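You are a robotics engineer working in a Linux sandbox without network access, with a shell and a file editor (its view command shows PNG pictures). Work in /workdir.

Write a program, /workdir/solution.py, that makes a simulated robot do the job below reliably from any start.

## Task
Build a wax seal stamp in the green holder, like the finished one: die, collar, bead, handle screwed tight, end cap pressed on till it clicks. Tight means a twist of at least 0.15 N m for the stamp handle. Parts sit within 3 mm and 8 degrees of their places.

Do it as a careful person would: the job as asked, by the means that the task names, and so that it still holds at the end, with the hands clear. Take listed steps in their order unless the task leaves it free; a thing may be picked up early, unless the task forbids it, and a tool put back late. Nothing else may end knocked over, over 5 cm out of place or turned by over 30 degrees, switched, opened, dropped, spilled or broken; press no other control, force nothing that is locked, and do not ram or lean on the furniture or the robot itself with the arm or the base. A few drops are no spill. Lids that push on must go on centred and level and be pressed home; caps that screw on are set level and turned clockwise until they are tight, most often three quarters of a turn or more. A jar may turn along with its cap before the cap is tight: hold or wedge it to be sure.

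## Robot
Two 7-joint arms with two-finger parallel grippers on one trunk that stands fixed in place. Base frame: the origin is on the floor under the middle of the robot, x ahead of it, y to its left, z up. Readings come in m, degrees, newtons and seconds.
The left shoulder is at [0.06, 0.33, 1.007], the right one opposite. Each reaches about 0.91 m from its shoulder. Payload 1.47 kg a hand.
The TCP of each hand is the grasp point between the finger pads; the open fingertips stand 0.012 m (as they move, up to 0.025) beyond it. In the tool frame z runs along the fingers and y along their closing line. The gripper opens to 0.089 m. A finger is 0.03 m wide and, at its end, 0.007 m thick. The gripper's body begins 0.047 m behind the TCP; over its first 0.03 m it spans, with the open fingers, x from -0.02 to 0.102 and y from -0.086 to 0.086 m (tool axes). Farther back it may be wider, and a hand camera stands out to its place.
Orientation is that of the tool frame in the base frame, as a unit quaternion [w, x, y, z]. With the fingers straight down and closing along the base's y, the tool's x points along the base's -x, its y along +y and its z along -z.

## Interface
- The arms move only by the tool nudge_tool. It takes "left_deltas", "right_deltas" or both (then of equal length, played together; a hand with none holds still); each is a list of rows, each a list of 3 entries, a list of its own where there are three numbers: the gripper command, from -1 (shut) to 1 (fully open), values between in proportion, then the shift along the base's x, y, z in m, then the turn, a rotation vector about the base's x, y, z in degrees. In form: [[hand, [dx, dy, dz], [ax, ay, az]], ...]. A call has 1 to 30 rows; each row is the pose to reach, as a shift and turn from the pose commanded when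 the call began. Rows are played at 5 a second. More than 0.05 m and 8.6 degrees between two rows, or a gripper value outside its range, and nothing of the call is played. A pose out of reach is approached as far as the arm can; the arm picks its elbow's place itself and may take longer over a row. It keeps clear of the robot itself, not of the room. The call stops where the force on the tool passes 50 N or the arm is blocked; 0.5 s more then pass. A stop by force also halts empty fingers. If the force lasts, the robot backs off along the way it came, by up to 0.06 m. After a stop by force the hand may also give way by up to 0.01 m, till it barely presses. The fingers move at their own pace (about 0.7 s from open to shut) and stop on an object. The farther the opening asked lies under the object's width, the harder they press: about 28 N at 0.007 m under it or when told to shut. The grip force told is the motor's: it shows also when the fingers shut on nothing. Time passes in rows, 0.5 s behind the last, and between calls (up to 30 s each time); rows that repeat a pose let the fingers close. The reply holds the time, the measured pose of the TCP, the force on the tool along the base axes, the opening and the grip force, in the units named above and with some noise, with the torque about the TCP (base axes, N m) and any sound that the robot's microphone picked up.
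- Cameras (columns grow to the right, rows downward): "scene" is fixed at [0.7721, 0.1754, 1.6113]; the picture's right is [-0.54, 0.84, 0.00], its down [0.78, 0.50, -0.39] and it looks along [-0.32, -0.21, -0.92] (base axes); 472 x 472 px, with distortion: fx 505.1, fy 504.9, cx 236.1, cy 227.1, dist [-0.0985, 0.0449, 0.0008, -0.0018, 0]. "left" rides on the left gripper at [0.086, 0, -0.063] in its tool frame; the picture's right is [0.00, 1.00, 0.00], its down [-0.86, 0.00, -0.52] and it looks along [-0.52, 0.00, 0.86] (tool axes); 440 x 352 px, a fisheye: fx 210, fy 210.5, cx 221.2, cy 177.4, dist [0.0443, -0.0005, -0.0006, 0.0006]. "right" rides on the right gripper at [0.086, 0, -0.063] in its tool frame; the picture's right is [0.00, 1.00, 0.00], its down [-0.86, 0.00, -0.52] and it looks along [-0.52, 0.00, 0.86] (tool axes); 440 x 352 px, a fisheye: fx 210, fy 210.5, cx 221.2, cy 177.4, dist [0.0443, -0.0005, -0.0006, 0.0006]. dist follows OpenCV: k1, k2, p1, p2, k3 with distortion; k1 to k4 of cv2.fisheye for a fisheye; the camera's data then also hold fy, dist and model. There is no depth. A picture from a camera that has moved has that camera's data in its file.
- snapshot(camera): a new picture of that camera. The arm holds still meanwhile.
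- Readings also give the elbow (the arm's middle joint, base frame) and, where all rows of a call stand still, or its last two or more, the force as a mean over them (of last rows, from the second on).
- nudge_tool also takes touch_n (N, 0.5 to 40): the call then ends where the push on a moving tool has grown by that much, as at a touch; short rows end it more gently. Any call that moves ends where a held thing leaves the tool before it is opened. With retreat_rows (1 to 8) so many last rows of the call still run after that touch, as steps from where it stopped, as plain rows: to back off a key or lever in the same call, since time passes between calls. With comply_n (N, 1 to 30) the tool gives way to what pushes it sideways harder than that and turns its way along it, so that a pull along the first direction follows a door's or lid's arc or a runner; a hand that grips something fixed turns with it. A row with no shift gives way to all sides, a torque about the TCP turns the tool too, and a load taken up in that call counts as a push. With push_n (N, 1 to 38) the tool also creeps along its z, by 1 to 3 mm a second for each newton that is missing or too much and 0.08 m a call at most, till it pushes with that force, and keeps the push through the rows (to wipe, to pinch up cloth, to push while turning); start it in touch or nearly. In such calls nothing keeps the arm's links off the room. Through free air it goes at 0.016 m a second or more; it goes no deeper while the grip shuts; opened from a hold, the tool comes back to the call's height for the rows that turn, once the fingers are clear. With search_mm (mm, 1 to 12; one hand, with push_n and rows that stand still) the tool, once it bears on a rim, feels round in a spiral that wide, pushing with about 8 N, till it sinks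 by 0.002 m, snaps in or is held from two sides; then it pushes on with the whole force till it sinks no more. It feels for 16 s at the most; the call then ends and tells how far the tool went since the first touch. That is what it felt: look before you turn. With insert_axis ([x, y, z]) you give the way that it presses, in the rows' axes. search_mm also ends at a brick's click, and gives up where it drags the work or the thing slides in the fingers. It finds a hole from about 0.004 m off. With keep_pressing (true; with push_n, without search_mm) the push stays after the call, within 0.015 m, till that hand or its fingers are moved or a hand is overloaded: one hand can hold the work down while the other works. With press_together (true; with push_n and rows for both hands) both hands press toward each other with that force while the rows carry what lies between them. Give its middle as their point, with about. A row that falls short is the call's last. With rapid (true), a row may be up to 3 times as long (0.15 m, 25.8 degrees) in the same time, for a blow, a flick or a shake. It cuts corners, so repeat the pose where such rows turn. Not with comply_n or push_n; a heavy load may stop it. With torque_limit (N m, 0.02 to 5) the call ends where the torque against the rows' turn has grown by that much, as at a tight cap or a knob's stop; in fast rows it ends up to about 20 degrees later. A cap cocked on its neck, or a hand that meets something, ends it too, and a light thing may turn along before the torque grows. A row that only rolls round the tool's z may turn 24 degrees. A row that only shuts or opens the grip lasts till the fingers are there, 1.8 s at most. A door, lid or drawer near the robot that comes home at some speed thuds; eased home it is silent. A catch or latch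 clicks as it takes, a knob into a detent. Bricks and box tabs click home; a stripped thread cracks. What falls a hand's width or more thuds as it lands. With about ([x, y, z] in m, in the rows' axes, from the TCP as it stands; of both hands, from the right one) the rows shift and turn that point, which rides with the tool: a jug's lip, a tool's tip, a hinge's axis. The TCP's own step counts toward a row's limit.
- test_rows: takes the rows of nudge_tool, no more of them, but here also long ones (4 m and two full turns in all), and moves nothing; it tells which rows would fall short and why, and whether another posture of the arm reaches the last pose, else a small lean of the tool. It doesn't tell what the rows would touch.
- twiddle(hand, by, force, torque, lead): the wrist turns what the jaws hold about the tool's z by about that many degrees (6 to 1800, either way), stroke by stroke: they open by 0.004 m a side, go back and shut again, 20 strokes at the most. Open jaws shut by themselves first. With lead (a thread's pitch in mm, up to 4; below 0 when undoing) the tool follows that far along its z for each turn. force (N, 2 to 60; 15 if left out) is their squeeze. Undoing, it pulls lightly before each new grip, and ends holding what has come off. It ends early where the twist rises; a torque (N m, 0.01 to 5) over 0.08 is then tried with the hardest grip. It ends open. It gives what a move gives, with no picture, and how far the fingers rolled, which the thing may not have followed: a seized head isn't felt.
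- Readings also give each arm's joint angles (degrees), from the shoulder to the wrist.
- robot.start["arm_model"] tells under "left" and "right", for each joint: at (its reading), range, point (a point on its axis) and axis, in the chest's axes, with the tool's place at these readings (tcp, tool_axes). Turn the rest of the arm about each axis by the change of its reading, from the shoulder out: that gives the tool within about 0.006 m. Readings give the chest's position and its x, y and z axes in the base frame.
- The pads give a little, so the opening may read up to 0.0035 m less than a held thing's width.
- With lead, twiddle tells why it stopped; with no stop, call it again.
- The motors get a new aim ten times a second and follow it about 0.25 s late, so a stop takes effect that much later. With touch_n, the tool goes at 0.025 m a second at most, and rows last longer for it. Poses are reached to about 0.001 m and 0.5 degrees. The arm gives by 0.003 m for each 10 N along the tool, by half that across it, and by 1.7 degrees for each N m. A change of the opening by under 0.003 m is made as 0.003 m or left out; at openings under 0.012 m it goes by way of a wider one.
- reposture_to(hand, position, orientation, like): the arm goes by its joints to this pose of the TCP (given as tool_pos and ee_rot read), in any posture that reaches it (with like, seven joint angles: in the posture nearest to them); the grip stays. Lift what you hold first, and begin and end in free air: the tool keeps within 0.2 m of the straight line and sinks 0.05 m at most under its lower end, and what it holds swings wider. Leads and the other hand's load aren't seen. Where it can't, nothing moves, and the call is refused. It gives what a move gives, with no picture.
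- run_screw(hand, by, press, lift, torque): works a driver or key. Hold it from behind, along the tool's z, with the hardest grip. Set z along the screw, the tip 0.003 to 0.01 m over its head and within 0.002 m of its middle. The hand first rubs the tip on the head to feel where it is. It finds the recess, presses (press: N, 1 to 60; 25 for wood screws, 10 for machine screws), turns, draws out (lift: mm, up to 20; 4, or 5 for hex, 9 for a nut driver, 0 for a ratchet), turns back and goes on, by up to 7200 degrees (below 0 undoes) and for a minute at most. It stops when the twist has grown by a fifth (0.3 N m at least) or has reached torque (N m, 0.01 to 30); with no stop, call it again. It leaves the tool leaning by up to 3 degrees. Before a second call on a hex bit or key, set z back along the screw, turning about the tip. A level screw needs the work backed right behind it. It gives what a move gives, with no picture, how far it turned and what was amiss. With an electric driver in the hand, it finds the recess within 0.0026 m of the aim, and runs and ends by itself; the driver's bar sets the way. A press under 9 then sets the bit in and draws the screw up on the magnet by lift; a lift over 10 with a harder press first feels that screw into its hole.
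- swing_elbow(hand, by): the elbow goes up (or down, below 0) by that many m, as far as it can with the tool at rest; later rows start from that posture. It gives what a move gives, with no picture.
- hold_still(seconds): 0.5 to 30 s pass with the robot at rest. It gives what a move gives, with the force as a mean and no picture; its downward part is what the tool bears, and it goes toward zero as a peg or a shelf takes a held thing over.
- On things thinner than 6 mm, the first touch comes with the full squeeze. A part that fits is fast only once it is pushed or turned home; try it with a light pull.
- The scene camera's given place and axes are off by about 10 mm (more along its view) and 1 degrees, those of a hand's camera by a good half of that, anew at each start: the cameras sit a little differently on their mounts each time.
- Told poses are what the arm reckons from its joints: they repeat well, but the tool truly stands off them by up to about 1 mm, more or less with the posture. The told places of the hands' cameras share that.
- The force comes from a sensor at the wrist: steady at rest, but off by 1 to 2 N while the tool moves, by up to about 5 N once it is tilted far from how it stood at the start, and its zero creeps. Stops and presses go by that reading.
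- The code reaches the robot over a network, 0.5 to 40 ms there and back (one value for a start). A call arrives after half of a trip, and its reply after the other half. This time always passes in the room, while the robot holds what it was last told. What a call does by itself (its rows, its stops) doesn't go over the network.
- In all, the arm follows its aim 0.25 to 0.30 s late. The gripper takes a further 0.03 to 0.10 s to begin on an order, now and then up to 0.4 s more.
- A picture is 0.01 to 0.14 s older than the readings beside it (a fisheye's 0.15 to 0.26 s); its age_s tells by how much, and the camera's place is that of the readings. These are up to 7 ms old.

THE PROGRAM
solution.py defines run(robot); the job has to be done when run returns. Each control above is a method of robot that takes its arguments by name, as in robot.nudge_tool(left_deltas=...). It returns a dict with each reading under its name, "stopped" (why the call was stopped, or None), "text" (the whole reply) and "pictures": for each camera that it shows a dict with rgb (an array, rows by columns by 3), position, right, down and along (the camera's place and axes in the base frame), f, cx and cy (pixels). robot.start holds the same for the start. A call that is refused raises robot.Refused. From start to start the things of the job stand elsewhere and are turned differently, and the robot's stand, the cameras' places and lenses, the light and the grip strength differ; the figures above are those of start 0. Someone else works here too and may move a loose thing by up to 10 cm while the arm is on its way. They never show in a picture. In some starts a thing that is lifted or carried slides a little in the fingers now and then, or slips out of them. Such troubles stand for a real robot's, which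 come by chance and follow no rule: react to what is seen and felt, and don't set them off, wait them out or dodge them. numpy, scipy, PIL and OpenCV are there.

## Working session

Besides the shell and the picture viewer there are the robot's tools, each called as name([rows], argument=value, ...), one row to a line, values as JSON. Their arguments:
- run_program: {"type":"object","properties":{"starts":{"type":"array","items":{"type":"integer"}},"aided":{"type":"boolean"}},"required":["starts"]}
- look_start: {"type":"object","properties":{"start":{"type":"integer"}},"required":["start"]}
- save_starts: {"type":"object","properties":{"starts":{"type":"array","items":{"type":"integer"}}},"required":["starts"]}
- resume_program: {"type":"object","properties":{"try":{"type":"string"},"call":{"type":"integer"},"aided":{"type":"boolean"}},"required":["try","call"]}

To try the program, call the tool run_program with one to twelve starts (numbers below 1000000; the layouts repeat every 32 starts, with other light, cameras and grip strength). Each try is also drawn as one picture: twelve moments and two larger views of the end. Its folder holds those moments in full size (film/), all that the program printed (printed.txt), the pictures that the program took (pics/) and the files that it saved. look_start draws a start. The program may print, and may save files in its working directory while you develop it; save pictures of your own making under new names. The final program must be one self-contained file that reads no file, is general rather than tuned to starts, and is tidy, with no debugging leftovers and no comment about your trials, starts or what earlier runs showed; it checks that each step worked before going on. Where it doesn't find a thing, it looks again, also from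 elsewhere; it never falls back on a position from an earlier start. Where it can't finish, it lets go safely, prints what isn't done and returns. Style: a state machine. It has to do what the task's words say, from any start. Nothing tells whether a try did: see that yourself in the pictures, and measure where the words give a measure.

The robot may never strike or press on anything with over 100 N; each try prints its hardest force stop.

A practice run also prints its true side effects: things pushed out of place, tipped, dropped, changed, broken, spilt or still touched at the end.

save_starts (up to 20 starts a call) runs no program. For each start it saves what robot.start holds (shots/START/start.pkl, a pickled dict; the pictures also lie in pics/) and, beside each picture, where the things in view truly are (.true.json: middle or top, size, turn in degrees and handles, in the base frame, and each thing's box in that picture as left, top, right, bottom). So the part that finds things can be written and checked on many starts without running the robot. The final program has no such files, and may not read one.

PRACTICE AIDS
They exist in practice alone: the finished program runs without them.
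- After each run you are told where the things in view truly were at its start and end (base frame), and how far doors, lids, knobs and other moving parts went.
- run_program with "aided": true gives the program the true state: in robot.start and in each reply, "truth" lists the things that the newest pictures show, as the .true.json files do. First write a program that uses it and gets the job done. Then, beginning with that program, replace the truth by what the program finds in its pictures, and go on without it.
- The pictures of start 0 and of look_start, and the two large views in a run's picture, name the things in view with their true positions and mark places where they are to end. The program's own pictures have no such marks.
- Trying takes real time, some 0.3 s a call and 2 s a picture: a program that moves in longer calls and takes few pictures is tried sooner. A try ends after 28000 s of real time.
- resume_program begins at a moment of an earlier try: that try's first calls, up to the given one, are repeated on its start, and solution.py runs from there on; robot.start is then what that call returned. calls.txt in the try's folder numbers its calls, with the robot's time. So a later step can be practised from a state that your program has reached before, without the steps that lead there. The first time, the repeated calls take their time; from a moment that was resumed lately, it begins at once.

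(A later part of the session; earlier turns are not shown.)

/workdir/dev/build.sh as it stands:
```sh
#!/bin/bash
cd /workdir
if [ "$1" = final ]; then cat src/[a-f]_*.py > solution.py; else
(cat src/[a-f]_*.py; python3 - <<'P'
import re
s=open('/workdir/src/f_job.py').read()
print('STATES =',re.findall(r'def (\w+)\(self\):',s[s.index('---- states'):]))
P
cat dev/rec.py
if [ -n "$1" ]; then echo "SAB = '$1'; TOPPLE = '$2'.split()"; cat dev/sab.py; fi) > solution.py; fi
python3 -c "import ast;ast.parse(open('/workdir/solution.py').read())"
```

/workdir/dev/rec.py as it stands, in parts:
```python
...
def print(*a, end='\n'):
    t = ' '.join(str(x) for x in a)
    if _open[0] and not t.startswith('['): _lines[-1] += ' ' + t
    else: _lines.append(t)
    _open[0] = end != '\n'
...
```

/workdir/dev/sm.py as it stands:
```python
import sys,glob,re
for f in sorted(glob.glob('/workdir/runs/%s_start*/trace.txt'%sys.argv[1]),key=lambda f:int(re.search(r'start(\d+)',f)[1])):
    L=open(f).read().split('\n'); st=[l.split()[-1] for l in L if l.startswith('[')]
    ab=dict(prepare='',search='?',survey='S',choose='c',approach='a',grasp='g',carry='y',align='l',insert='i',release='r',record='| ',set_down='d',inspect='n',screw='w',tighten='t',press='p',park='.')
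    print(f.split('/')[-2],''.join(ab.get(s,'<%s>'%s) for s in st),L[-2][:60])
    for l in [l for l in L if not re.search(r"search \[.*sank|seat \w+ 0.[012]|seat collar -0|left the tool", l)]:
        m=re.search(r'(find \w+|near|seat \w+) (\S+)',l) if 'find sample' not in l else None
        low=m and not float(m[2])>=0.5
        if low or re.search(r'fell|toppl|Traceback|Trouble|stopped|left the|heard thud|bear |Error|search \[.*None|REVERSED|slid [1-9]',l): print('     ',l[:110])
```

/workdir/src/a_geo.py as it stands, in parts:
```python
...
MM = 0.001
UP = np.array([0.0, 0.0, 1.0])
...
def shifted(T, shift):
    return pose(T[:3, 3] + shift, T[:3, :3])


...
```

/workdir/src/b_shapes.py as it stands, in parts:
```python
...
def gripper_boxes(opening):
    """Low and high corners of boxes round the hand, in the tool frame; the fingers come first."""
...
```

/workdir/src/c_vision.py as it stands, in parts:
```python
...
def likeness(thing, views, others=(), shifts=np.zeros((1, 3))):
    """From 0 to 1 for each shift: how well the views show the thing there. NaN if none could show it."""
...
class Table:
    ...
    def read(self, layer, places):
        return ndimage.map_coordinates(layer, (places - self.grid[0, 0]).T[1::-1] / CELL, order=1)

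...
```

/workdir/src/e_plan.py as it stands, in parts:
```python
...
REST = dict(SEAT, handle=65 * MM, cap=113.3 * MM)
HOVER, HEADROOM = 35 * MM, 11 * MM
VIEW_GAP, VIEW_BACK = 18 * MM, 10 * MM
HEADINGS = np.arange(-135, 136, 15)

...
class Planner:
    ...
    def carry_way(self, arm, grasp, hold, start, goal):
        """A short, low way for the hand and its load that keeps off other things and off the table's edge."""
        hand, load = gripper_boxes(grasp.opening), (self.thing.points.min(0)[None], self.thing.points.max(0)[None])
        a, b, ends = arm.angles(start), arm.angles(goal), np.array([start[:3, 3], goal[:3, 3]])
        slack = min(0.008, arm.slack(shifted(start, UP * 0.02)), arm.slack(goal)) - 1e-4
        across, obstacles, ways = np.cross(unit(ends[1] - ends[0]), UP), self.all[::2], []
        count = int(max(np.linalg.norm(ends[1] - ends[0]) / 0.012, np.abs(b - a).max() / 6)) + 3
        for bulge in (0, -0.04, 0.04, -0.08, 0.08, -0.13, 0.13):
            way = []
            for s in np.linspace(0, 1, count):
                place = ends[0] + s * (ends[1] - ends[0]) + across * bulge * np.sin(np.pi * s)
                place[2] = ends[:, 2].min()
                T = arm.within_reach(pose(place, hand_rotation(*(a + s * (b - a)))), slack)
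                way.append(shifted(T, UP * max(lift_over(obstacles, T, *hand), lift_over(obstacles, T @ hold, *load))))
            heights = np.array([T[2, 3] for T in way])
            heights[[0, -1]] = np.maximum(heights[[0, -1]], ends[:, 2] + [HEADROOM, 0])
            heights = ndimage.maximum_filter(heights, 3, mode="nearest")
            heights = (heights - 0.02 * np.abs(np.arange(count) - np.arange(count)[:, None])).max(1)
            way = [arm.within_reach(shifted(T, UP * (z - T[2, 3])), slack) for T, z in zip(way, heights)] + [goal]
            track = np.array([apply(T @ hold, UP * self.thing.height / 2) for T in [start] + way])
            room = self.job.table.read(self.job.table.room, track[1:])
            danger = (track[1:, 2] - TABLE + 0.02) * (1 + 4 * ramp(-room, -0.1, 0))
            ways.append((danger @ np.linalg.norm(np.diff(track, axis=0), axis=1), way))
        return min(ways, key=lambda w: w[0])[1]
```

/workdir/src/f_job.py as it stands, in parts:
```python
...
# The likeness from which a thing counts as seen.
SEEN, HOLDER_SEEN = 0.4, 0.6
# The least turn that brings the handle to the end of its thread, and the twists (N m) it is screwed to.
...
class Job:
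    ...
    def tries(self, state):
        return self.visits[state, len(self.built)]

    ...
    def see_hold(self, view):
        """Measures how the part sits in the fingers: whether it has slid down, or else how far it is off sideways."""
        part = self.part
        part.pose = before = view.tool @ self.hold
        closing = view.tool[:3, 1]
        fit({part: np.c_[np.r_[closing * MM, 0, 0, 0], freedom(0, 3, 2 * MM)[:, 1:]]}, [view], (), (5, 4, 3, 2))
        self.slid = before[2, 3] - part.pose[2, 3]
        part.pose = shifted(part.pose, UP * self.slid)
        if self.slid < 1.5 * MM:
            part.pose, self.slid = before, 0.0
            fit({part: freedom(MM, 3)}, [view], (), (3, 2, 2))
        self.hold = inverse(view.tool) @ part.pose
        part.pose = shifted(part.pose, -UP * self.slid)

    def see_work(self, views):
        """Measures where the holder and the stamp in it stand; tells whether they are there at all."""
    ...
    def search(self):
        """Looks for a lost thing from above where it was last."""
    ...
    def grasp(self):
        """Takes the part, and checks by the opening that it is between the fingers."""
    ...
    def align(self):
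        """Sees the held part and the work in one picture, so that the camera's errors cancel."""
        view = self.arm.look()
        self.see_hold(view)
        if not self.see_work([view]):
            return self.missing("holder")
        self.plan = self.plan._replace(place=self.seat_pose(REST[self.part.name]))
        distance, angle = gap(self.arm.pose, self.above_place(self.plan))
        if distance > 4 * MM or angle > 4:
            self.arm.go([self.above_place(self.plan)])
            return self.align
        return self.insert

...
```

run_program(starts=[104,105,106,107,108,109,110,111,112,113,114,115], aided=true)

```text
start 104: the program ran to its end; ended at 683 s after 213 calls; force stops 0; side effects: none; picture: runs/030_start104/film.png
truly, at the start (base frame, m): die holder middle [0.648, -0.08, 0.773], turned 76.0 degrees; square bee die middle [0.601, 0.033, 0.784], turned -2.0 degrees; stamp collar middle [0.573, -0.232, 0.766], turned 131.0 degrees; porcelain bead middle [0.692, 0.069, 0.766], turned -43.0 degrees; stamp handle middle [0.533, 0.031, 0.775], turned 4.0 degrees; brass end cap middle [0.622, 0.11, 0.766], turned -50.0 degrees; finished seal stamp middle [0.69, -0.165, 0.811], turned -100.0 degrees
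truly, at the end (base frame, m): die holder middle [0.648, -0.08, 0.773], turned 76.0 degrees; square bee die middle [0.648, -0.079, 0.806], turned -103.0 degrees; stamp collar middle [0.649, -0.079, 0.801], turned 129.0 degrees; porcelain bead middle [0.649, -0.079, 0.813], turned -54.0 degrees; stamp handle middle [0.648, -0.079, 0.849], turned 46.0 degrees; brass end cap middle [0.648, -0.079, 0.878], turned -56.0 degrees; finished seal stamp middle [0.69, -0.165, 0.811], turned -100.0 degrees
truly, parts that move: top check of the blue pad turns from 0 (shut) to 170 (open) degrees: -0 at the start, -0 to -0 on the way, -0 at the end; top check of the purple pad turns from 0 (shut) to 170 (open) degrees: -0 at the start, -0 to -0 on the way, -0 at the end; black album cover turns from 0 (shut) to 178 (open) degrees: -0 at the start, -0 to -0 on the way, -0 at the end
The stamp is built.

start 105: the program ran to its end; ended at 507 s after 147 calls; force stops 0; side effects: none; picture: runs/030_start105/film.png
truly, at the start (base frame, m): die holder middle [0.648, -0.117, 0.773], turned 92.0 degrees; square bee die middle [0.572, -0.009, 0.784], turned -53.0 degrees; stamp collar middle [0.574, 0.13, 0.766], turned 20.0 degrees; porcelain bead middle [0.767, -0.135, 0.766], turned 79.0 degrees; stamp handle middle [0.706, 0.075, 0.775], turned -78.0 degrees; brass end cap middle [0.583, -0.245, 0.766], turned -67.0 degrees; finished seal stamp middle [0.69, -0.215, 0.811], turned -100.0 degrees
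truly, at the end (base frame, m): die holder middle [0.648, -0.117, 0.773], turned 92.0 degrees; square bee die middle [0.648, -0.117, 0.806], turned -87.0 degrees; stamp collar middle [0.649, -0.117, 0.801], turned -2.0 degrees; porcelain bead middle [0.648, -0.117, 0.813], turned 64.0 degrees; stamp handle middle [0.648, -0.117, 0.849], turned 31.0 degrees; brass end cap middle [0.648, -0.117, 0.878], turned -34.0 degrees; finished seal stamp middle [0.69, -0.215, 0.811], turned -100.0 degrees
truly, parts that move: top check of the blue pad turns from 0 (shut) to 170 (open) degrees: -0 at the start, -0 to -0 on the way, -0 at the end; top check of the purple pad turns from 0 (shut) to 170 (open) degrees: -0 at the start, -0 to -0 on the way, -0 at the end; black album cover turns from 0 (shut) to 178 (open) degrees: -0 at the start, -0 to -0 on the way, -0 at the end
The stamp is built.

start 106: the program ran to its end; ended at 534 s after 155 calls; force stops 0; side effects: none; picture: runs/030_start106/film.png
truly, at the start (base frame, m): die holder middle [0.685, -0.019, 0.773], turned 92.0 degrees; square bee die middle [0.566, -0.054, 0.784], turned 51.0 degrees; stamp collar middle [0.56, -0.142, 0.766], turned -173.0 degrees; porcelain bead middle [0.552, -0.285, 0.766], turned -169.0 degrees; stamp handle middle [0.756, -0.136, 0.775], turned -74.0 degrees; brass end cap middle [0.688, -0.183, 0.766], turned 177.0 degrees; finished seal stamp middle [0.69, -0.265, 0.811], turned -100.0 degrees
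truly, at the end (base frame, m): die holder middle [0.685, -0.019, 0.773], turned 91.0 degrees; square bee die middle [0.685, -0.019, 0.806], turned 92.0 degrees; stamp collar middle [0.685, -0.018, 0.801], turned -177.0 degrees; porcelain bead middle [0.685, -0.02, 0.813], turned -118.0 degrees; stamp handle middle [0.685, -0.019, 0.849], turned 113.0 degrees; brass end cap middle [0.685, -0.019, 0.878], turned -176.0 degrees; finished seal stamp middle [0.69, -0.265, 0.811], turned -100.0 degrees
truly, parts that move: red diamond book cover turns from 0 (shut) to 178 (open) degrees: -0 at the start, -0 to -0 on the way, -0 at the end; top check of the blue pad turns from 0 (shut) to 170 (open) degrees: -0 at the start, -0 to -0 on the way, -0 at the end; top check of the purple pad turns from 0 (shut) to 170 (open) degrees: -0 at the start, -0 to -0 on the way, -0 at the end; black album cover turns from 0 (shut) to 178 (open) degrees: -0 at the start, -0 to -0 on the way, -0 at the end
The stamp is built.

start 107: the program ran to its end; ended at 457 s after 135 calls; force stops 0; side effects: none; picture: runs/030_start107/film.png
truly, at the start (base frame, m): die holder middle [0.662, -0.096, 0.773], turned -155.0 degrees; square bee die middle [0.562, -0.007, 0.784], turned 83.0 degrees; stamp collar middle [0.548, 0.083, 0.766], turned -30.0 degrees; porcelain bead middle [0.572, -0.188, 0.766], turned 19.0 degrees; stamp handle middle [0.685, -0.204, 0.775], turned 91.0 degrees; brass end cap middle [0.519, -0.142, 0.766], turned -65.0 degrees; finished seal stamp middle [0.64, -0.315, 0.811], turned -100.0 degrees
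truly, at the end (base frame, m): die holder middle [0.662, -0.096, 0.773], turned -156.0 degrees; square bee die middle [0.662, -0.096, 0.806], turned 115.0 degrees; stamp collar middle [0.662, -0.096, 0.801], turned -48.0 degrees; porcelain bead middle [0.662, -0.097, 0.813], turned 24.0 degrees; stamp handle middle [0.662, -0.096, 0.849], turned -171.0 degrees; brass end cap middle [0.662, -0.096, 0.878], turned -82.0 degrees; finished seal stamp middle [0.64, -0.315, 0.811], turned -100.0 degrees
truly, parts that move: red diamond book cover turns from 0 (shut) to 178 (open) degrees: -0 at the start, -0 to -0 on the way, -0 at the end
The stamp is built.

start 108: the program ran to its end; ended at 478 s after 141 calls; force stops 0; side effects: none; picture: runs/030_start108/film.png
truly, at the start (base frame, m): die holder middle [0.626, -0.1, 0.773], turned 52.0 degrees; square bee die middle [0.73, 0.051, 0.784], turned -131.0 degrees; stamp collar middle [0.658, 0.064, 0.766], turned 29.0 degrees; porcelain bead middle [0.588, 0.217, 0.766], turned 89.0 degrees; stamp handle middle [0.57, 0.124, 0.775], turned 87.0 degrees; brass end cap middle [0.593, -0.002, 0.766], turned -95.0 degrees; finished seal stamp middle [0.64, -0.215, 0.811], turned -100.0 degrees
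truly, at the end (base frame, m): die holder middle [0.625, -0.1, 0.773], turned 51.0 degrees; square bee die middle [0.626, -0.1, 0.806], turned -127.0 degrees; stamp collar middle [0.626, -0.101, 0.801], turned 30.0 degrees; porcelain bead middle [0.626, -0.101, 0.813], turned 65.0 degrees; stamp handle middle [0.626, -0.1, 0.849], turned 118.0 degrees; brass end cap middle [0.626, -0.1, 0.878], turned -165.0 degrees; finished seal stamp middle [0.64, -0.215, 0.811], turned -100.0 degrees
truly, parts that move: red diamond book cover turns from 0 (shut) to 178 (open) degrees: -0 at the start, -0 to -0 on the way, -0 at the end; top check of the blue pad turns from 0 (shut) to 170 (open) degrees: -0 at the start, -0 to -0 on the way, -0 at the end; top check of the purple pad turns from 0 (shut) to 170 (open) degrees: -0 at the start, -0 to -0 on the way, -0 at the end
The stamp is built.

start 109: the program ran to its end; ended at 480 s after 144 calls; force stops 0; side effects: none; picture: runs/030_start109/film.png
truly, at the start (base frame, m): die holder middle [0.687, 0.004, 0.773], turned 149.0 degrees; square bee die middle [0.527, -0.162, 0.784], turned 65.0 degrees; stamp collar middle [0.589, -0.107, 0.766], turned -141.0 degrees; porcelain bead middle [0.713, 0.138, 0.766], turned -131.0 degrees; stamp handle middle [0.571, 0.012, 0.775], turned -87.0 degrees; brass end cap middle [0.536, 0.138, 0.766], turned 149.0 degrees; finished seal stamp middle [0.64, -0.165, 0.811], turned -100.0 degrees
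truly, at the end (base frame, m): die holder middle [0.687, 0.004, 0.773], turned 149.0 degrees; square bee die middle [0.687, 0.004, 0.806], turned 59.0 degrees; porcelain bead middle [0.688, 0.003, 0.813], turned -142.0 degrees; stamp handle middle [0.687, 0.004, 0.849], turned -168.0 degrees; brass end cap middle [0.687, 0.004, 0.878], turned 141.0 degrees; finished seal stamp middle [0.64, -0.165, 0.811], turned -100.0 degrees
truly, parts that move: top check of the blue pad turns from 0 (shut) to 170 (open) degrees: -0 at the start, -0 to -0 on the way, -0 at the end; top check of the purple pad turns from 0 (shut) to 170 (open) degrees: -0 at the start, -0 to -0 on the way, -0 at the end; black album cover turns from 0 (shut) to 178 (open) degrees: -0 at the start, -0 to -0 on the way, -0 at the end
The stamp is built.

start 110: the program ran to its end; ended at 470 s after 138 calls; force stops 0; side effects: none; picture: runs/030_start110/film.png
truly, at the start (base frame, m): die holder middle [0.654, 0.148, 0.773], turned -167.0 degrees; square bee die middle [0.572, -0.257, 0.784], turned 138.0 degrees; stamp collar middle [0.733, -0.091, 0.766], turned -26.0 degrees; porcelain bead middle [0.563, 0.042, 0.766], turned -105.0 degrees; stamp handle middle [0.599, -0.057, 0.775], turned 53.0 degrees; brass end cap middle [0.73, 0.051, 0.766], turned 118.0 degrees; finished seal stamp middle [0.69, -0.215, 0.811], turned -100.0 degrees
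truly, at the end (base frame, m): die holder middle [0.653, 0.148, 0.773], turned -167.0 degrees; square bee die middle [0.654, 0.148, 0.806], turned -166.0 degrees; porcelain bead middle [0.654, 0.148, 0.813], turned -91.0 degrees; stamp handle middle [0.654, 0.148, 0.849], turned 146.0 degrees; brass end cap middle [0.654, 0.148, 0.878], turned 126.0 degrees; finished seal stamp middle [0.69, -0.215, 0.811], turned -100.0 degrees
truly, parts that move: top check of the blue pad turns from 0 (shut) to 170 (open) degrees: -0 at the start, -0 to -0 on the way, -0 at the end; top check of the purple pad turns from 0 (shut) to 170 (open) degrees: -0 at the start, -0 to -0 on the way, -0 at the end; black album cover turns from 0 (shut) to 178 (open) degrees: -0 at the start, -0 to -0 on the way, -0 at the end
The stamp is built.

start 111: the program ran to its end; ended at 516 s after 164 calls; force stops 0; side effects: none; picture: runs/030_start111/film.png
truly, at the start (base frame, m): die holder middle [0.605, -0.119, 0.773], turned 79.0 degrees; square bee die middle [0.652, 0.161, 0.784], turned 153.0 degrees; stamp collar middle [0.726, 0.139, 0.766], turned 54.0 degrees; porcelain bead middle [0.649, 0.059, 0.766], turned -169.0 degrees; stamp handle middle [0.722, 0.043, 0.775], turned 54.0 degrees; brass end cap middle [0.756, -0.131, 0.766], turned -92.0 degrees; finished seal stamp middle [0.69, -0.115, 0.811], turned -100.0 degrees
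truly, at the end (base frame, m): die holder middle [0.603, -0.124, 0.773], turned 80.0 degrees; square bee die middle [0.603, -0.124, 0.806], turned 170.0 degrees; stamp collar middle [0.604, -0.124, 0.801], turned 26.0 degrees; porcelain bead middle [0.603, -0.123, 0.813], turned 160.0 degrees; stamp handle middle [0.603, -0.124, 0.849], turned 90.0 degrees; brass end cap middle [0.603, -0.124, 0.878], turned -72.0 degrees
truly, parts that move: black album cover turns from 0 (shut) to 178 (open) degrees: -0 at the start, -0 to -0 on the way, -0 at the end; top check of the blue pad turns from 0 (shut) to 170 (open) degrees: -0 at the start, -0 to -0 on the way, -0 at the end; top check of the purple pad turns from 0 (shut) to 170 (open) degrees: -0 at the start, -0 to -0 on the way, -0 at the end
The stamp is built.

start 112: the program ran to its end; ended at 487 s after 141 calls; force stops 0; side effects: none; picture: runs/030_start112/film.png
truly, at the start (base frame, m): die holder middle [0.657, 0.206, 0.773], turned -34.0 degrees; square bee die middle [0.627, -0.091, 0.784], turned -152.0 degrees; stamp collar middle [0.687, -0.15, 0.766], turned 45.0 degrees; porcelain bead middle [0.659, 0.051, 0.766], turned 25.0 degrees; stamp handle middle [0.608, -0.266, 0.775], turned -179.0 degrees; brass end cap middle [0.552, -0.005, 0.766], turned 177.0 degrees
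truly, at the end (base frame, m): die holder middle [0.657, 0.206, 0.773], turned -34.0 degrees; square bee die middle [0.657, 0.206, 0.806], turned -123.0 degrees; stamp collar middle [0.657, 0.205, 0.801], turned 86.0 degrees; porcelain bead middle [0.657, 0.205, 0.813], turned 37.0 degrees; stamp handle middle [0.657, 0.206, 0.849], turned -174.0 degrees; brass end cap middle [0.657, 0.206, 0.878], turned -161.0 degrees; finished seal stamp middle [0.69, -0.215, 0.811], turned -100.0 degrees
truly, parts that move: top check of the blue pad turns from 0 (shut) to 170 (open) degrees: -0 at the start, -0 to -0 on the way, -0 at the end; top check of the purple pad turns from 0 (shut) to 170 (open) degrees: -0 at the start, -0 to -0 on the way, -0 at the end; red diamond book cover turns from 0 (shut) to 178 (open) degrees: -0 at the start, -0 to -0 on the way, -0 at the end; black album cover turns from 0 (shut) to 178 (open) degrees: -0 at the start, -0 to -0 on the way, -0 at the end
The stamp is built.

start 113: the program ran to its end; ended at 524 s after 168 calls; force stops 0; side effects: none; picture: runs/030_start113/film.png
truly, at the start (base frame, m): die holder middle [0.622, -0.002, 0.773], turned 33.0 degrees; square bee die middle [0.608, -0.141, 0.784], turned 32.0 degrees; stamp collar middle [0.725, -0.113, 0.766], turned 49.0 degrees; porcelain bead middle [0.584, -0.223, 0.766], turned -148.0 degrees; stamp handle middle [0.541, 0.11, 0.775], turned 101.0 degrees; brass end cap middle [0.599, 0.117, 0.766], turned -127.0 degrees; finished seal stamp middle [0.64, -0.215, 0.811], turned -100.0 degrees
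truly, at the end (base frame, m): die holder middle [0.622, -0.002, 0.773], turned 32.0 degrees; square bee die middle [0.623, -0.002, 0.806], turned 122.0 degrees; stamp collar middle [0.623, -0.002, 0.801], turned 51.0 degrees; porcelain bead middle [0.623, -0.002, 0.813], turned -131.0 degrees; stamp handle middle [0.623, -0.002, 0.849], turned 132.0 degrees; brass end cap middle [0.623, -0.002, 0.878], turned -132.0 degrees; finished seal stamp middle [0.64, -0.215, 0.811], turned -100.0 degrees
truly, parts that move: red diamond book cover turns from 0 (shut) to 178 (open) degrees: -0 at the start, -0 to -0 on the way, -0 at the end; top check of the blue pad turns from 0 (shut) to 170 (open) degrees: -0 at the start, -0 to -0 on the way, -0 at the end; top check of the purple pad turns from 0 (shut) to 170 (open) degrees: -0 at the start, -0 to -0 on the way, -0 at the end; black album cover turns from 0 (shut) to 178 (open) degrees: -0 at the start, -0 to -0 on the way, -0 at the end
The stamp is built.

start 114: the program ran to its end; ended at 539 s after 165 calls; force stops 0; side effects: none; picture: runs/030_start114/film.png
truly, at the start (base frame, m): die holder middle [0.691, -0.032, 0.773], turned -137.0 degrees; square bee die middle [0.562, -0.003, 0.784], turned 3.0 degrees; stamp collar middle [0.561, 0.084, 0.766], turned -35.0 degrees; porcelain bead middle [0.63, -0.261, 0.766], turned -65.0 degrees; stamp handle middle [0.651, -0.157, 0.775], turned 57.0 degrees; brass end cap middle [0.569, -0.163, 0.766], turned -36.0 degrees; finished seal stamp middle [0.69, -0.315, 0.811], turned -100.0 degrees
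truly, at the end (base frame, m): die holder middle [0.691, -0.032, 0.773], turned -138.0 degrees; square bee die middle [0.691, -0.032, 0.806], turned -46.0 degrees; stamp collar middle [0.691, -0.031, 0.801], turned -41.0 degrees; porcelain bead middle [0.691, -0.031, 0.813], turned -47.0 degrees; stamp handle middle [0.691, -0.032, 0.849], turned 84.0 degrees; brass end cap middle [0.691, -0.032, 0.878], turned -32.0 degrees; finished seal stamp middle [0.69, -0.315, 0.811], turned -100.0 degrees
truly, parts that move: red diamond book cover turns from 0 (shut) to 178 (open) degrees: -0 at the start, -0 to -0 on the way, -0 at the end
The stamp is built.

start 115: the program ran to its end; ended at 478 s after 142 calls; force stops 0; side effects: none; picture: runs/030_start115/film.png
truly, at the start (base frame, m): die holder middle [0.565, 0.115, 0.773], turned -88.0 degrees; square bee die middle [0.55, -0.014, 0.784], turned -136.0 degrees; stamp collar middle [0.609, 0.235, 0.766], turned 44.0 degrees; porcelain bead middle [0.513, -0.081, 0.766], turned 150.0 degrees; stamp handle middle [0.671, 0.028, 0.775], turned 77.0 degrees; brass end cap middle [0.662, 0.121, 0.766], turned 119.0 degrees; finished seal stamp middle [0.64, -0.115, 0.811], turned -100.0 degrees
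truly, at the end (base frame, m): die holder middle [0.565, 0.115, 0.773], turned -90.0 degrees; square bee die middle [0.566, 0.115, 0.806], turned -89.0 degrees; stamp collar middle [0.566, 0.115, 0.801], turned 31.0 degrees; porcelain bead middle [0.566, 0.114, 0.813], turned 168.0 degrees; stamp handle middle [0.566, 0.115, 0.849], turned 23.0 degrees; brass end cap middle [0.566, 0.115, 0.878], turned 100.0 degrees; finished seal stamp middle [0.64, -0.115, 0.811], turned -100.0 degrees
truly, parts that move: top check of the blue pad turns from 0 (shut) to 170 (open) degrees: -0 at the start, -0 to -0 on the way, -0 at the end; black album cover turns from 0 (shut) to 178 (open) degrees: -0 at the start, -0 to -0 on the way, -0 at the end; top check of the purple pad turns from 0 (shut) to 170 (open) degrees: -0 at the start, -0 to -0 on the way, -0 at the end
The stamp is built.
```

```bash
cd /workdir && python3 dev/sm.py 030 | grep -v "search rest"
```

```text
030_start104 Scagylir?n?ncagydncagydncagy?ncagylir| cagylir| cagylir| cagydncagyliwtr| cagylipr| . The stamp is built.
         find die 0
      The die left the fingers.
030_start105 Scagylir| cagylir| ca?ncagylillir| cagydncagyliwtr| cagylipr| . The stamp is built.
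         near 0.0 [0. 0.] 
         hold [0.   0.46] slid 2.6 0.0 [0.77]
030_start106 Scagylir| cagylir| cagylir| cagy?ncagydncagyliwtr| ca?ncagylipr| . The stamp is built.
      The handle left the fingers.
         near 0.0 [0. 0.] 
030_start107 Scagylir| cagylir| cagylir| cagydncagyliwtr| ca?ncagylipr| . The stamp is built.
         near 0.0 [0. 0.] 
030_start108 Sca?ncagylir| cagylir| cagylir| cagydncagyliwtr| cagylipr| . The stamp is built.
         near 0.0 [0. 0.] 
         hold [-0.    0.48] slid 2.0 0.0 [0.61]
030_start109 Scagylir| ca?ncagylir| cagylir| cagydncagyliwtr| cagylipr| . The stamp is built.
         near 0.01 [0. 0.] 
030_start110 Sca?ncagylir| cagylir| cagylir| cagydncagyliwtr| cagylipr| . The stamp is built.
         near 0.0 [0. 0.] 
030_start111 Scagylli<put_back>ydncagylir| cagylir| ca?ncagylir| cagydncagyliwtr| cagylipr| . The stamp is built.
         hold [-0.   -0.16] slid 5.0 1.0 [0.57]
         hold [-0.   -0.14] slid 4.6 1.1 [0.52]
         near 0.0 [0. 0.] 
030_start112 Scagylir| cagylir| cagylir| cagydncagydncagyliwtr| cagylipr| . The stamp is built.
030_start113 Scagyli<put_back>y?ncagylir| cagylir| cagylir| cagydncagyliwtr| cagy?ncagylipr| . The stamp is built.
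         hold [-0.   -0.44] slid 2.4 0.1 [0.38]
      The die left the fingers.
      The cap left the fingers.
030_start114 Scagylir| cagy?ncagy?ncagylir| cagylir| cagydncagyliwtr| cagylipr| . The stamp is built.
      The collar left the fingers.
         find collar 0.46 *[0.635 0.058 0.766]U 0.43 [0.635 0.054 0.77 ]L
      The collar left the fingers.
030_start115 Scagylir| cagylir| cagylir| cagydncagydncagyliwtr| cagylipr| . The stamp is built.
```

```bash
cd /workdir && sed -n 10,75p runs/030_start104/trace.txt | cut -c1-150; echo ======; sed -n 10,40p runs/030_start111/trace.txt| cut -c1-150; echo ======; sed -n 10,36p runs/030_start113/trace.txt| cut -c1-150
```

```text
[24 56s] choose
die right mount [19.  0.  0.] 0 False [ 6. -0.  0.] [ 0.65 -0.08]
[25 56s] approach
   pic 27 true-believed [ 0.6 -1.5 -0.5] tilt 0 yaw -2.0
   near 0.95 [-0.4 -0.5] 
[27 91s] grasp
[30 96s] carry
[31 100s] align
   pic 32 true-believed [ 10.3   0.4 -12.3] tilt 51 yaw -54.0
   hold [0.85 0.02] slid 0.0 0.0 [-0.]
   holder [-0.18 -0.75] 1.00
[32 100s] insert
   feel rest -3.6 [3.4, 0.0, 1.2]
[34 106s] release
   holder [-0.1   0.23] 0.94
   seat die 0.04
[37 110s] search
   holder [0.06 0.09] 0.91
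   seat die 0.06
   find die 0.85 *[ 0.695 -0.199  0.784]U 0.57 [ 0.665 -0.075  0.79 ]L 0.48 [ 0.667 -0.075  0.793]L
[43 120s] inspect
   pic 45 true-believed [-29.7 123.    6.5] tilt 103 yaw 178.0
   pic 47 true-believed [-29.7 123.    6.5] tilt 103 yaw 178.0
   pic 49 true-believed [-29.7 123.    6.5] tilt 103 yaw 178.0
   find die 0
[49 142s] search
   holder [-0.22  0.45] 0.93
   seat die 0.03
   find die 0.67 *[ 0.665 -0.074  0.79 ]L 0.58 [ 0.668 -0.076  0.793]L 0.39 [ 0.67  -0.078  0.795]L
[55 160s] inspect
   pic 57 true-believed [ 0.4 -1.7  1.1] tilt 103 yaw 178.0
   pic 59 true-believed [ 0.4 -1.7  1.1] tilt 103 yaw 178.0
   pic 61 true-believed [ 0.4 -1.7  1.1] tilt 103 yaw 178.0
   find die 0.64 *[ 0.665 -0.076  0.79 ]L 0.64 [ 0.667 -0.075  0.793]L 0.40 [ 0.68  -0.073  0.805]U
[61 186s] choose
die right stand [359.  35.   0.] -11 False [-51. -30.   0.] [ 0.67 -0.26]
[62 186s] approach
   pic 64 true-believed [ 0.2 -0.4  1.1] tilt 103 yaw 178.0
   near 0.59 [-0.9 -0.1] 
[64 199s] grasp
[67 205s] carry
[68 210s] set_down
[71 218s] inspect
   pic 73 true-believed [-15.8  19.6 -23.7] tilt 104 yaw 128.0
   pic 75 true-believed [-15.8  19.6 -23.7] tilt 104 yaw 128.0
   pic 77 true-believed [-15.8  19.6 -23.7] tilt 104 yaw 128.0
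   find die 0.92 *[ 0.635 -0.219  0.769]L 0.55 [ 0.637 -0.219  0.772]L 0.34 [ 0.644 -0.23   0.784]U
[77 232s] choose
die right stand [308.  35. -10.] -11 False [-51. -30.   0.] [ 0.67 -0.26]
[78 232s] approach
   pic 81 true-believed [ 1.2 -0.6  0.1] tilt 104 yaw 128.0
   near 0.9 [0.2 1.2] 
[81 245s] grasp
[84 250s] carry
[85 255s] set_down
[88 263s] inspect
   pic 90 true-believed [ 10.4 -12.2  -8.1] tilt 0 yaw -66.0
   pic 92 true-believed [ 10.4 -12.2  -8.1] tilt 0 yaw -66.0
   pic 94 true-believed [ 10.4 -12.2  -8.1] tilt 0 yaw -66.0
   find die 0.94 *[ 0.662 -0.25   0.784]U 0.25 [ 0.648 -0.257  0.769]L 0.23 [ 0.651 -0.256  0.772]L
[94 277s] choose
die right mount [23.  0.  0.] 0 False [-15.  -0.   0.] [ 0.65 -0.08]
[95 277s] approach
   pic 97 true-believed [-0.2 -1.3 -0.5] tilt 0 yaw -66.0
   near 0.96 [-0.1 -0.7] 
[97 286s] grasp
======
[24 56s] choose
die left mount [-31.   0.   0.] 0 False [-18.  -0.   0.] [ 0.6  -0.12]
[27 91s] approach
   pic 29 true-believed [ 0.2 -1.8 -0.5] tilt 0 yaw 153.0
   near 0.87 [-0.4 -2.9] 
[29 97s] grasp
[32 102s] carry
[33 107s] align
   pic 34 true-believed [ -2.8   2.5 -12.3] tilt 1 yaw 172.0
   hold [-0.   -0.16] slid 5.0 1.0 [0.57]
   holder [-2.24 -7.52] 1.00
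[35 109s] align
   pic 36 true-believed [ -2.8   2.2 -12. ] tilt 1 yaw 176.0
   hold [-0.   -0.14] slid 4.6 1.1 [0.52]
   holder [0.06 0.22] 1.00
[36 109s] insert
   feel rest 16.4 [-0.2, -0.6, 0.5]
[39 115s] put_back
[39 115s] carry
[40 120s] set_down
[43 125s] inspect
   pic 45 true-believed [ -2.7   3.  -13.5] tilt 0 yaw 163.0
   pic 47 true-believed [ -2.7   3.  -13.5] tilt 0 yaw 163.0
   pic 49 true-believed [ -2.7   3.  -13.5] tilt 0 yaw 163.0
   find die 0.90 *[0.649 0.161 0.784]U 0.27 [0.633 0.166 0.769]L 0.24 [0.636 0.165 0.772]L
[49 140s] choose
die left mount [-31.   0.   0.] 0 False [-22.  -0.   0.] [ 0.6  -0.13]
[50 140s] approach
   pic 52 true-believed [ 0.4  1.8 -0.5] tilt 0 yaw 163.0
   near 0.92 [-0.  0.] 
[52 148s] grasp
======
[24 56s] choose
die right mount [-26.   0.   0.] 0 False [65. -0.  0.] [ 0.62 -0.  ]
[25 56s] approach
   pic 27 true-believed [ 1.  -0.2 -0.5] tilt 0 yaw 32.0
   near 0.98 [-0.8 -0.6] 
[27 91s] grasp
[30 96s] carry
[31 102s] align
   pic 32 true-believed [ -4.1 -10.   -7.9] tilt 53 yaw 120.0
   hold [-0.   -0.44] slid 2.4 0.1 [0.38]
   holder [-0.02 -0.87] 1.00
[32 102s] insert
   feel rest 14.0 [-0.3, -0.2, -1.2]
[35 108s] put_back
[35 108s] carry
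   stopped: stopped in row 12 (right hand): the held thing left the tool; the commanded pose is now the measured one
The die left the fingers.
[36 112s] search
   holder [-0.27  0.34] 1.00
   seat die 0.0
   find die 0.90 *[ 0.578 -0.085  0.784]U 0.26 [ 0.562 -0.079  0.769]L 0.25 [ 0.565 -0.08   0.772]L
[42 123s] inspect
   pic 44 true-believed [ 33.4 -50.4  -0.5] tilt 0 yaw 72.0
   pic 46 true-believed [ 33.4 -50.4  -0.5] tilt 0 yaw 72.0
   pic 48 true-believed [ 33.4 -50.4  -0.5] tilt 0 yaw 72.0
   find die 0.94 *[ 0.609 -0.136  0.784]U 0.35 [ 0.605 -0.15   0.769]L 0.33 [ 0.614 -0.148  0.772]L
[48 141s] choose
```

```bash
cd /workdir && python3 - <<'E'
import glob,re,collections,numpy as np
D=collections.defaultdict(list)
for f in sorted(glob.glob('runs/0[23]*/trace.txt')):
    if int(f[5:8])<21: continue
    part=None;pic=None
    for l in open(f):
        m=re.match(r'(die|collar|bead|handle|cap) (left|right)',l)
        if m: part=m[1]
        if ' pic ' in l: pic=[float(x) for x in re.findall(r'-?\d+\.?\d*',l.split('believed')[1])]
        m=re.search(r'hold \[.*\] slid (\S+) \S+ \[(\S+)\]',l)
        if m:
            bad=pic and (abs(pic[2])>2 or 5<pic[3]<170)
            D[part,bool(bad)].append(float(m[2]))
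for k in sorted(D): v=np.sort(D[k]); print(k,len(v),v[:10],np.median(v))
E
```

```text
('bead', False) 50 [0.63 0.68 0.69 0.71 0.71 0.74 0.74 0.75 0.75 0.77] 0.89
('cap', False) 38 [0.48 0.49 0.5  0.57 0.57 0.58 0.61 0.61 0.64 0.65] 0.735
('collar', False) 43 [0.49 0.6  0.61 0.7  0.76 0.77 0.77 0.77 0.78 0.78] 0.85
('collar', True) 5 [0.3  0.35 0.68 0.79 0.8 ] 0.68
('die', False) 46 [0.04 0.36 0.39 0.42 0.44 0.46 0.48 0.48 0.49 0.52] 0.89
('die', True) 11 [-0.02 -0.02  0.    0.   -0.    0.01  0.3   0.38  0.52  0.53] 0.01
('handle', False) 44 [0.39 0.46 0.46 0.47 0.47 0.5  0.52 0.53 0.54 0.58] 0.7
('handle', True) 1 [0.77] 0.77
```

```bash
cd /workdir && python3 - <<'E'
def sub(f,a,b):
    f='src/'+f; s=open(f).read(); assert s.count(a)==1,(f,a,s.count(a)); open(f,'w').write(s.replace(a,b))
sub('e_plan.py','''HOVER, HEADROOM = 35 * MM, 11 * MM
VIEW_GAP, VIEW_BACK = 18 * MM, 10 * MM
''','''# The clearance before a grasp and on the way; the die needs more, as its smooth stem may slide in the fingers.
HOVER, HEADROOM, DIE_SAG = 35 * MM, 11 * MM, 9 * MM
# How far above and behind its entry a part is held for the camera to see the work.
VIEW_GAP, VIEW_BACK = 18 * MM, 10 * MM
''')
sub('e_plan.py','''        hand, load = gripper_boxes(grasp.opening), (self.thing.points.min(0)[None], self.thing.points.max(0)[None])
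''','''        hand, sag = gripper_boxes(grasp.opening), UP * DIE_SAG * (self.thing.name == "die" and self.thing.upright)
        load = self.thing.points.min(0, keepdims=True) - sag, self.thing.points.max(0, keepdims=True)
''')
sub('f_job.py','''        """Measures how the part sits in the fingers: whether it has slid down, or else how far it is off sideways."""
''','''        """Measures how far the part has slid down in the fingers, or else sideways; tells whether it hangs straight."""
''')
sub('f_job.py','''        part.pose = shifted(part.pose, -UP * self.slid)
''','''        part.pose = shifted(part.pose, -UP * self.slid)
        return not likeness(part, [view])[0] < HOLD_SEEN
''')
sub('f_job.py','''SEEN, HOLDER_SEEN = 0.4, 0.6''','''SEEN, HOLDER_SEEN, HOLD_SEEN = 0.4, 0.6, 0.15''')
sub('f_job.py','''        self.see_hold(view)
''','''        if not self.see_hold(view) and self.tries(self.put_back) < 2:
            return self.put_back
''')
E
awk 'length>120{print FILENAME":"FNR": "length}' src/*.py; dev/build.sh
```

```text
(no output)
```

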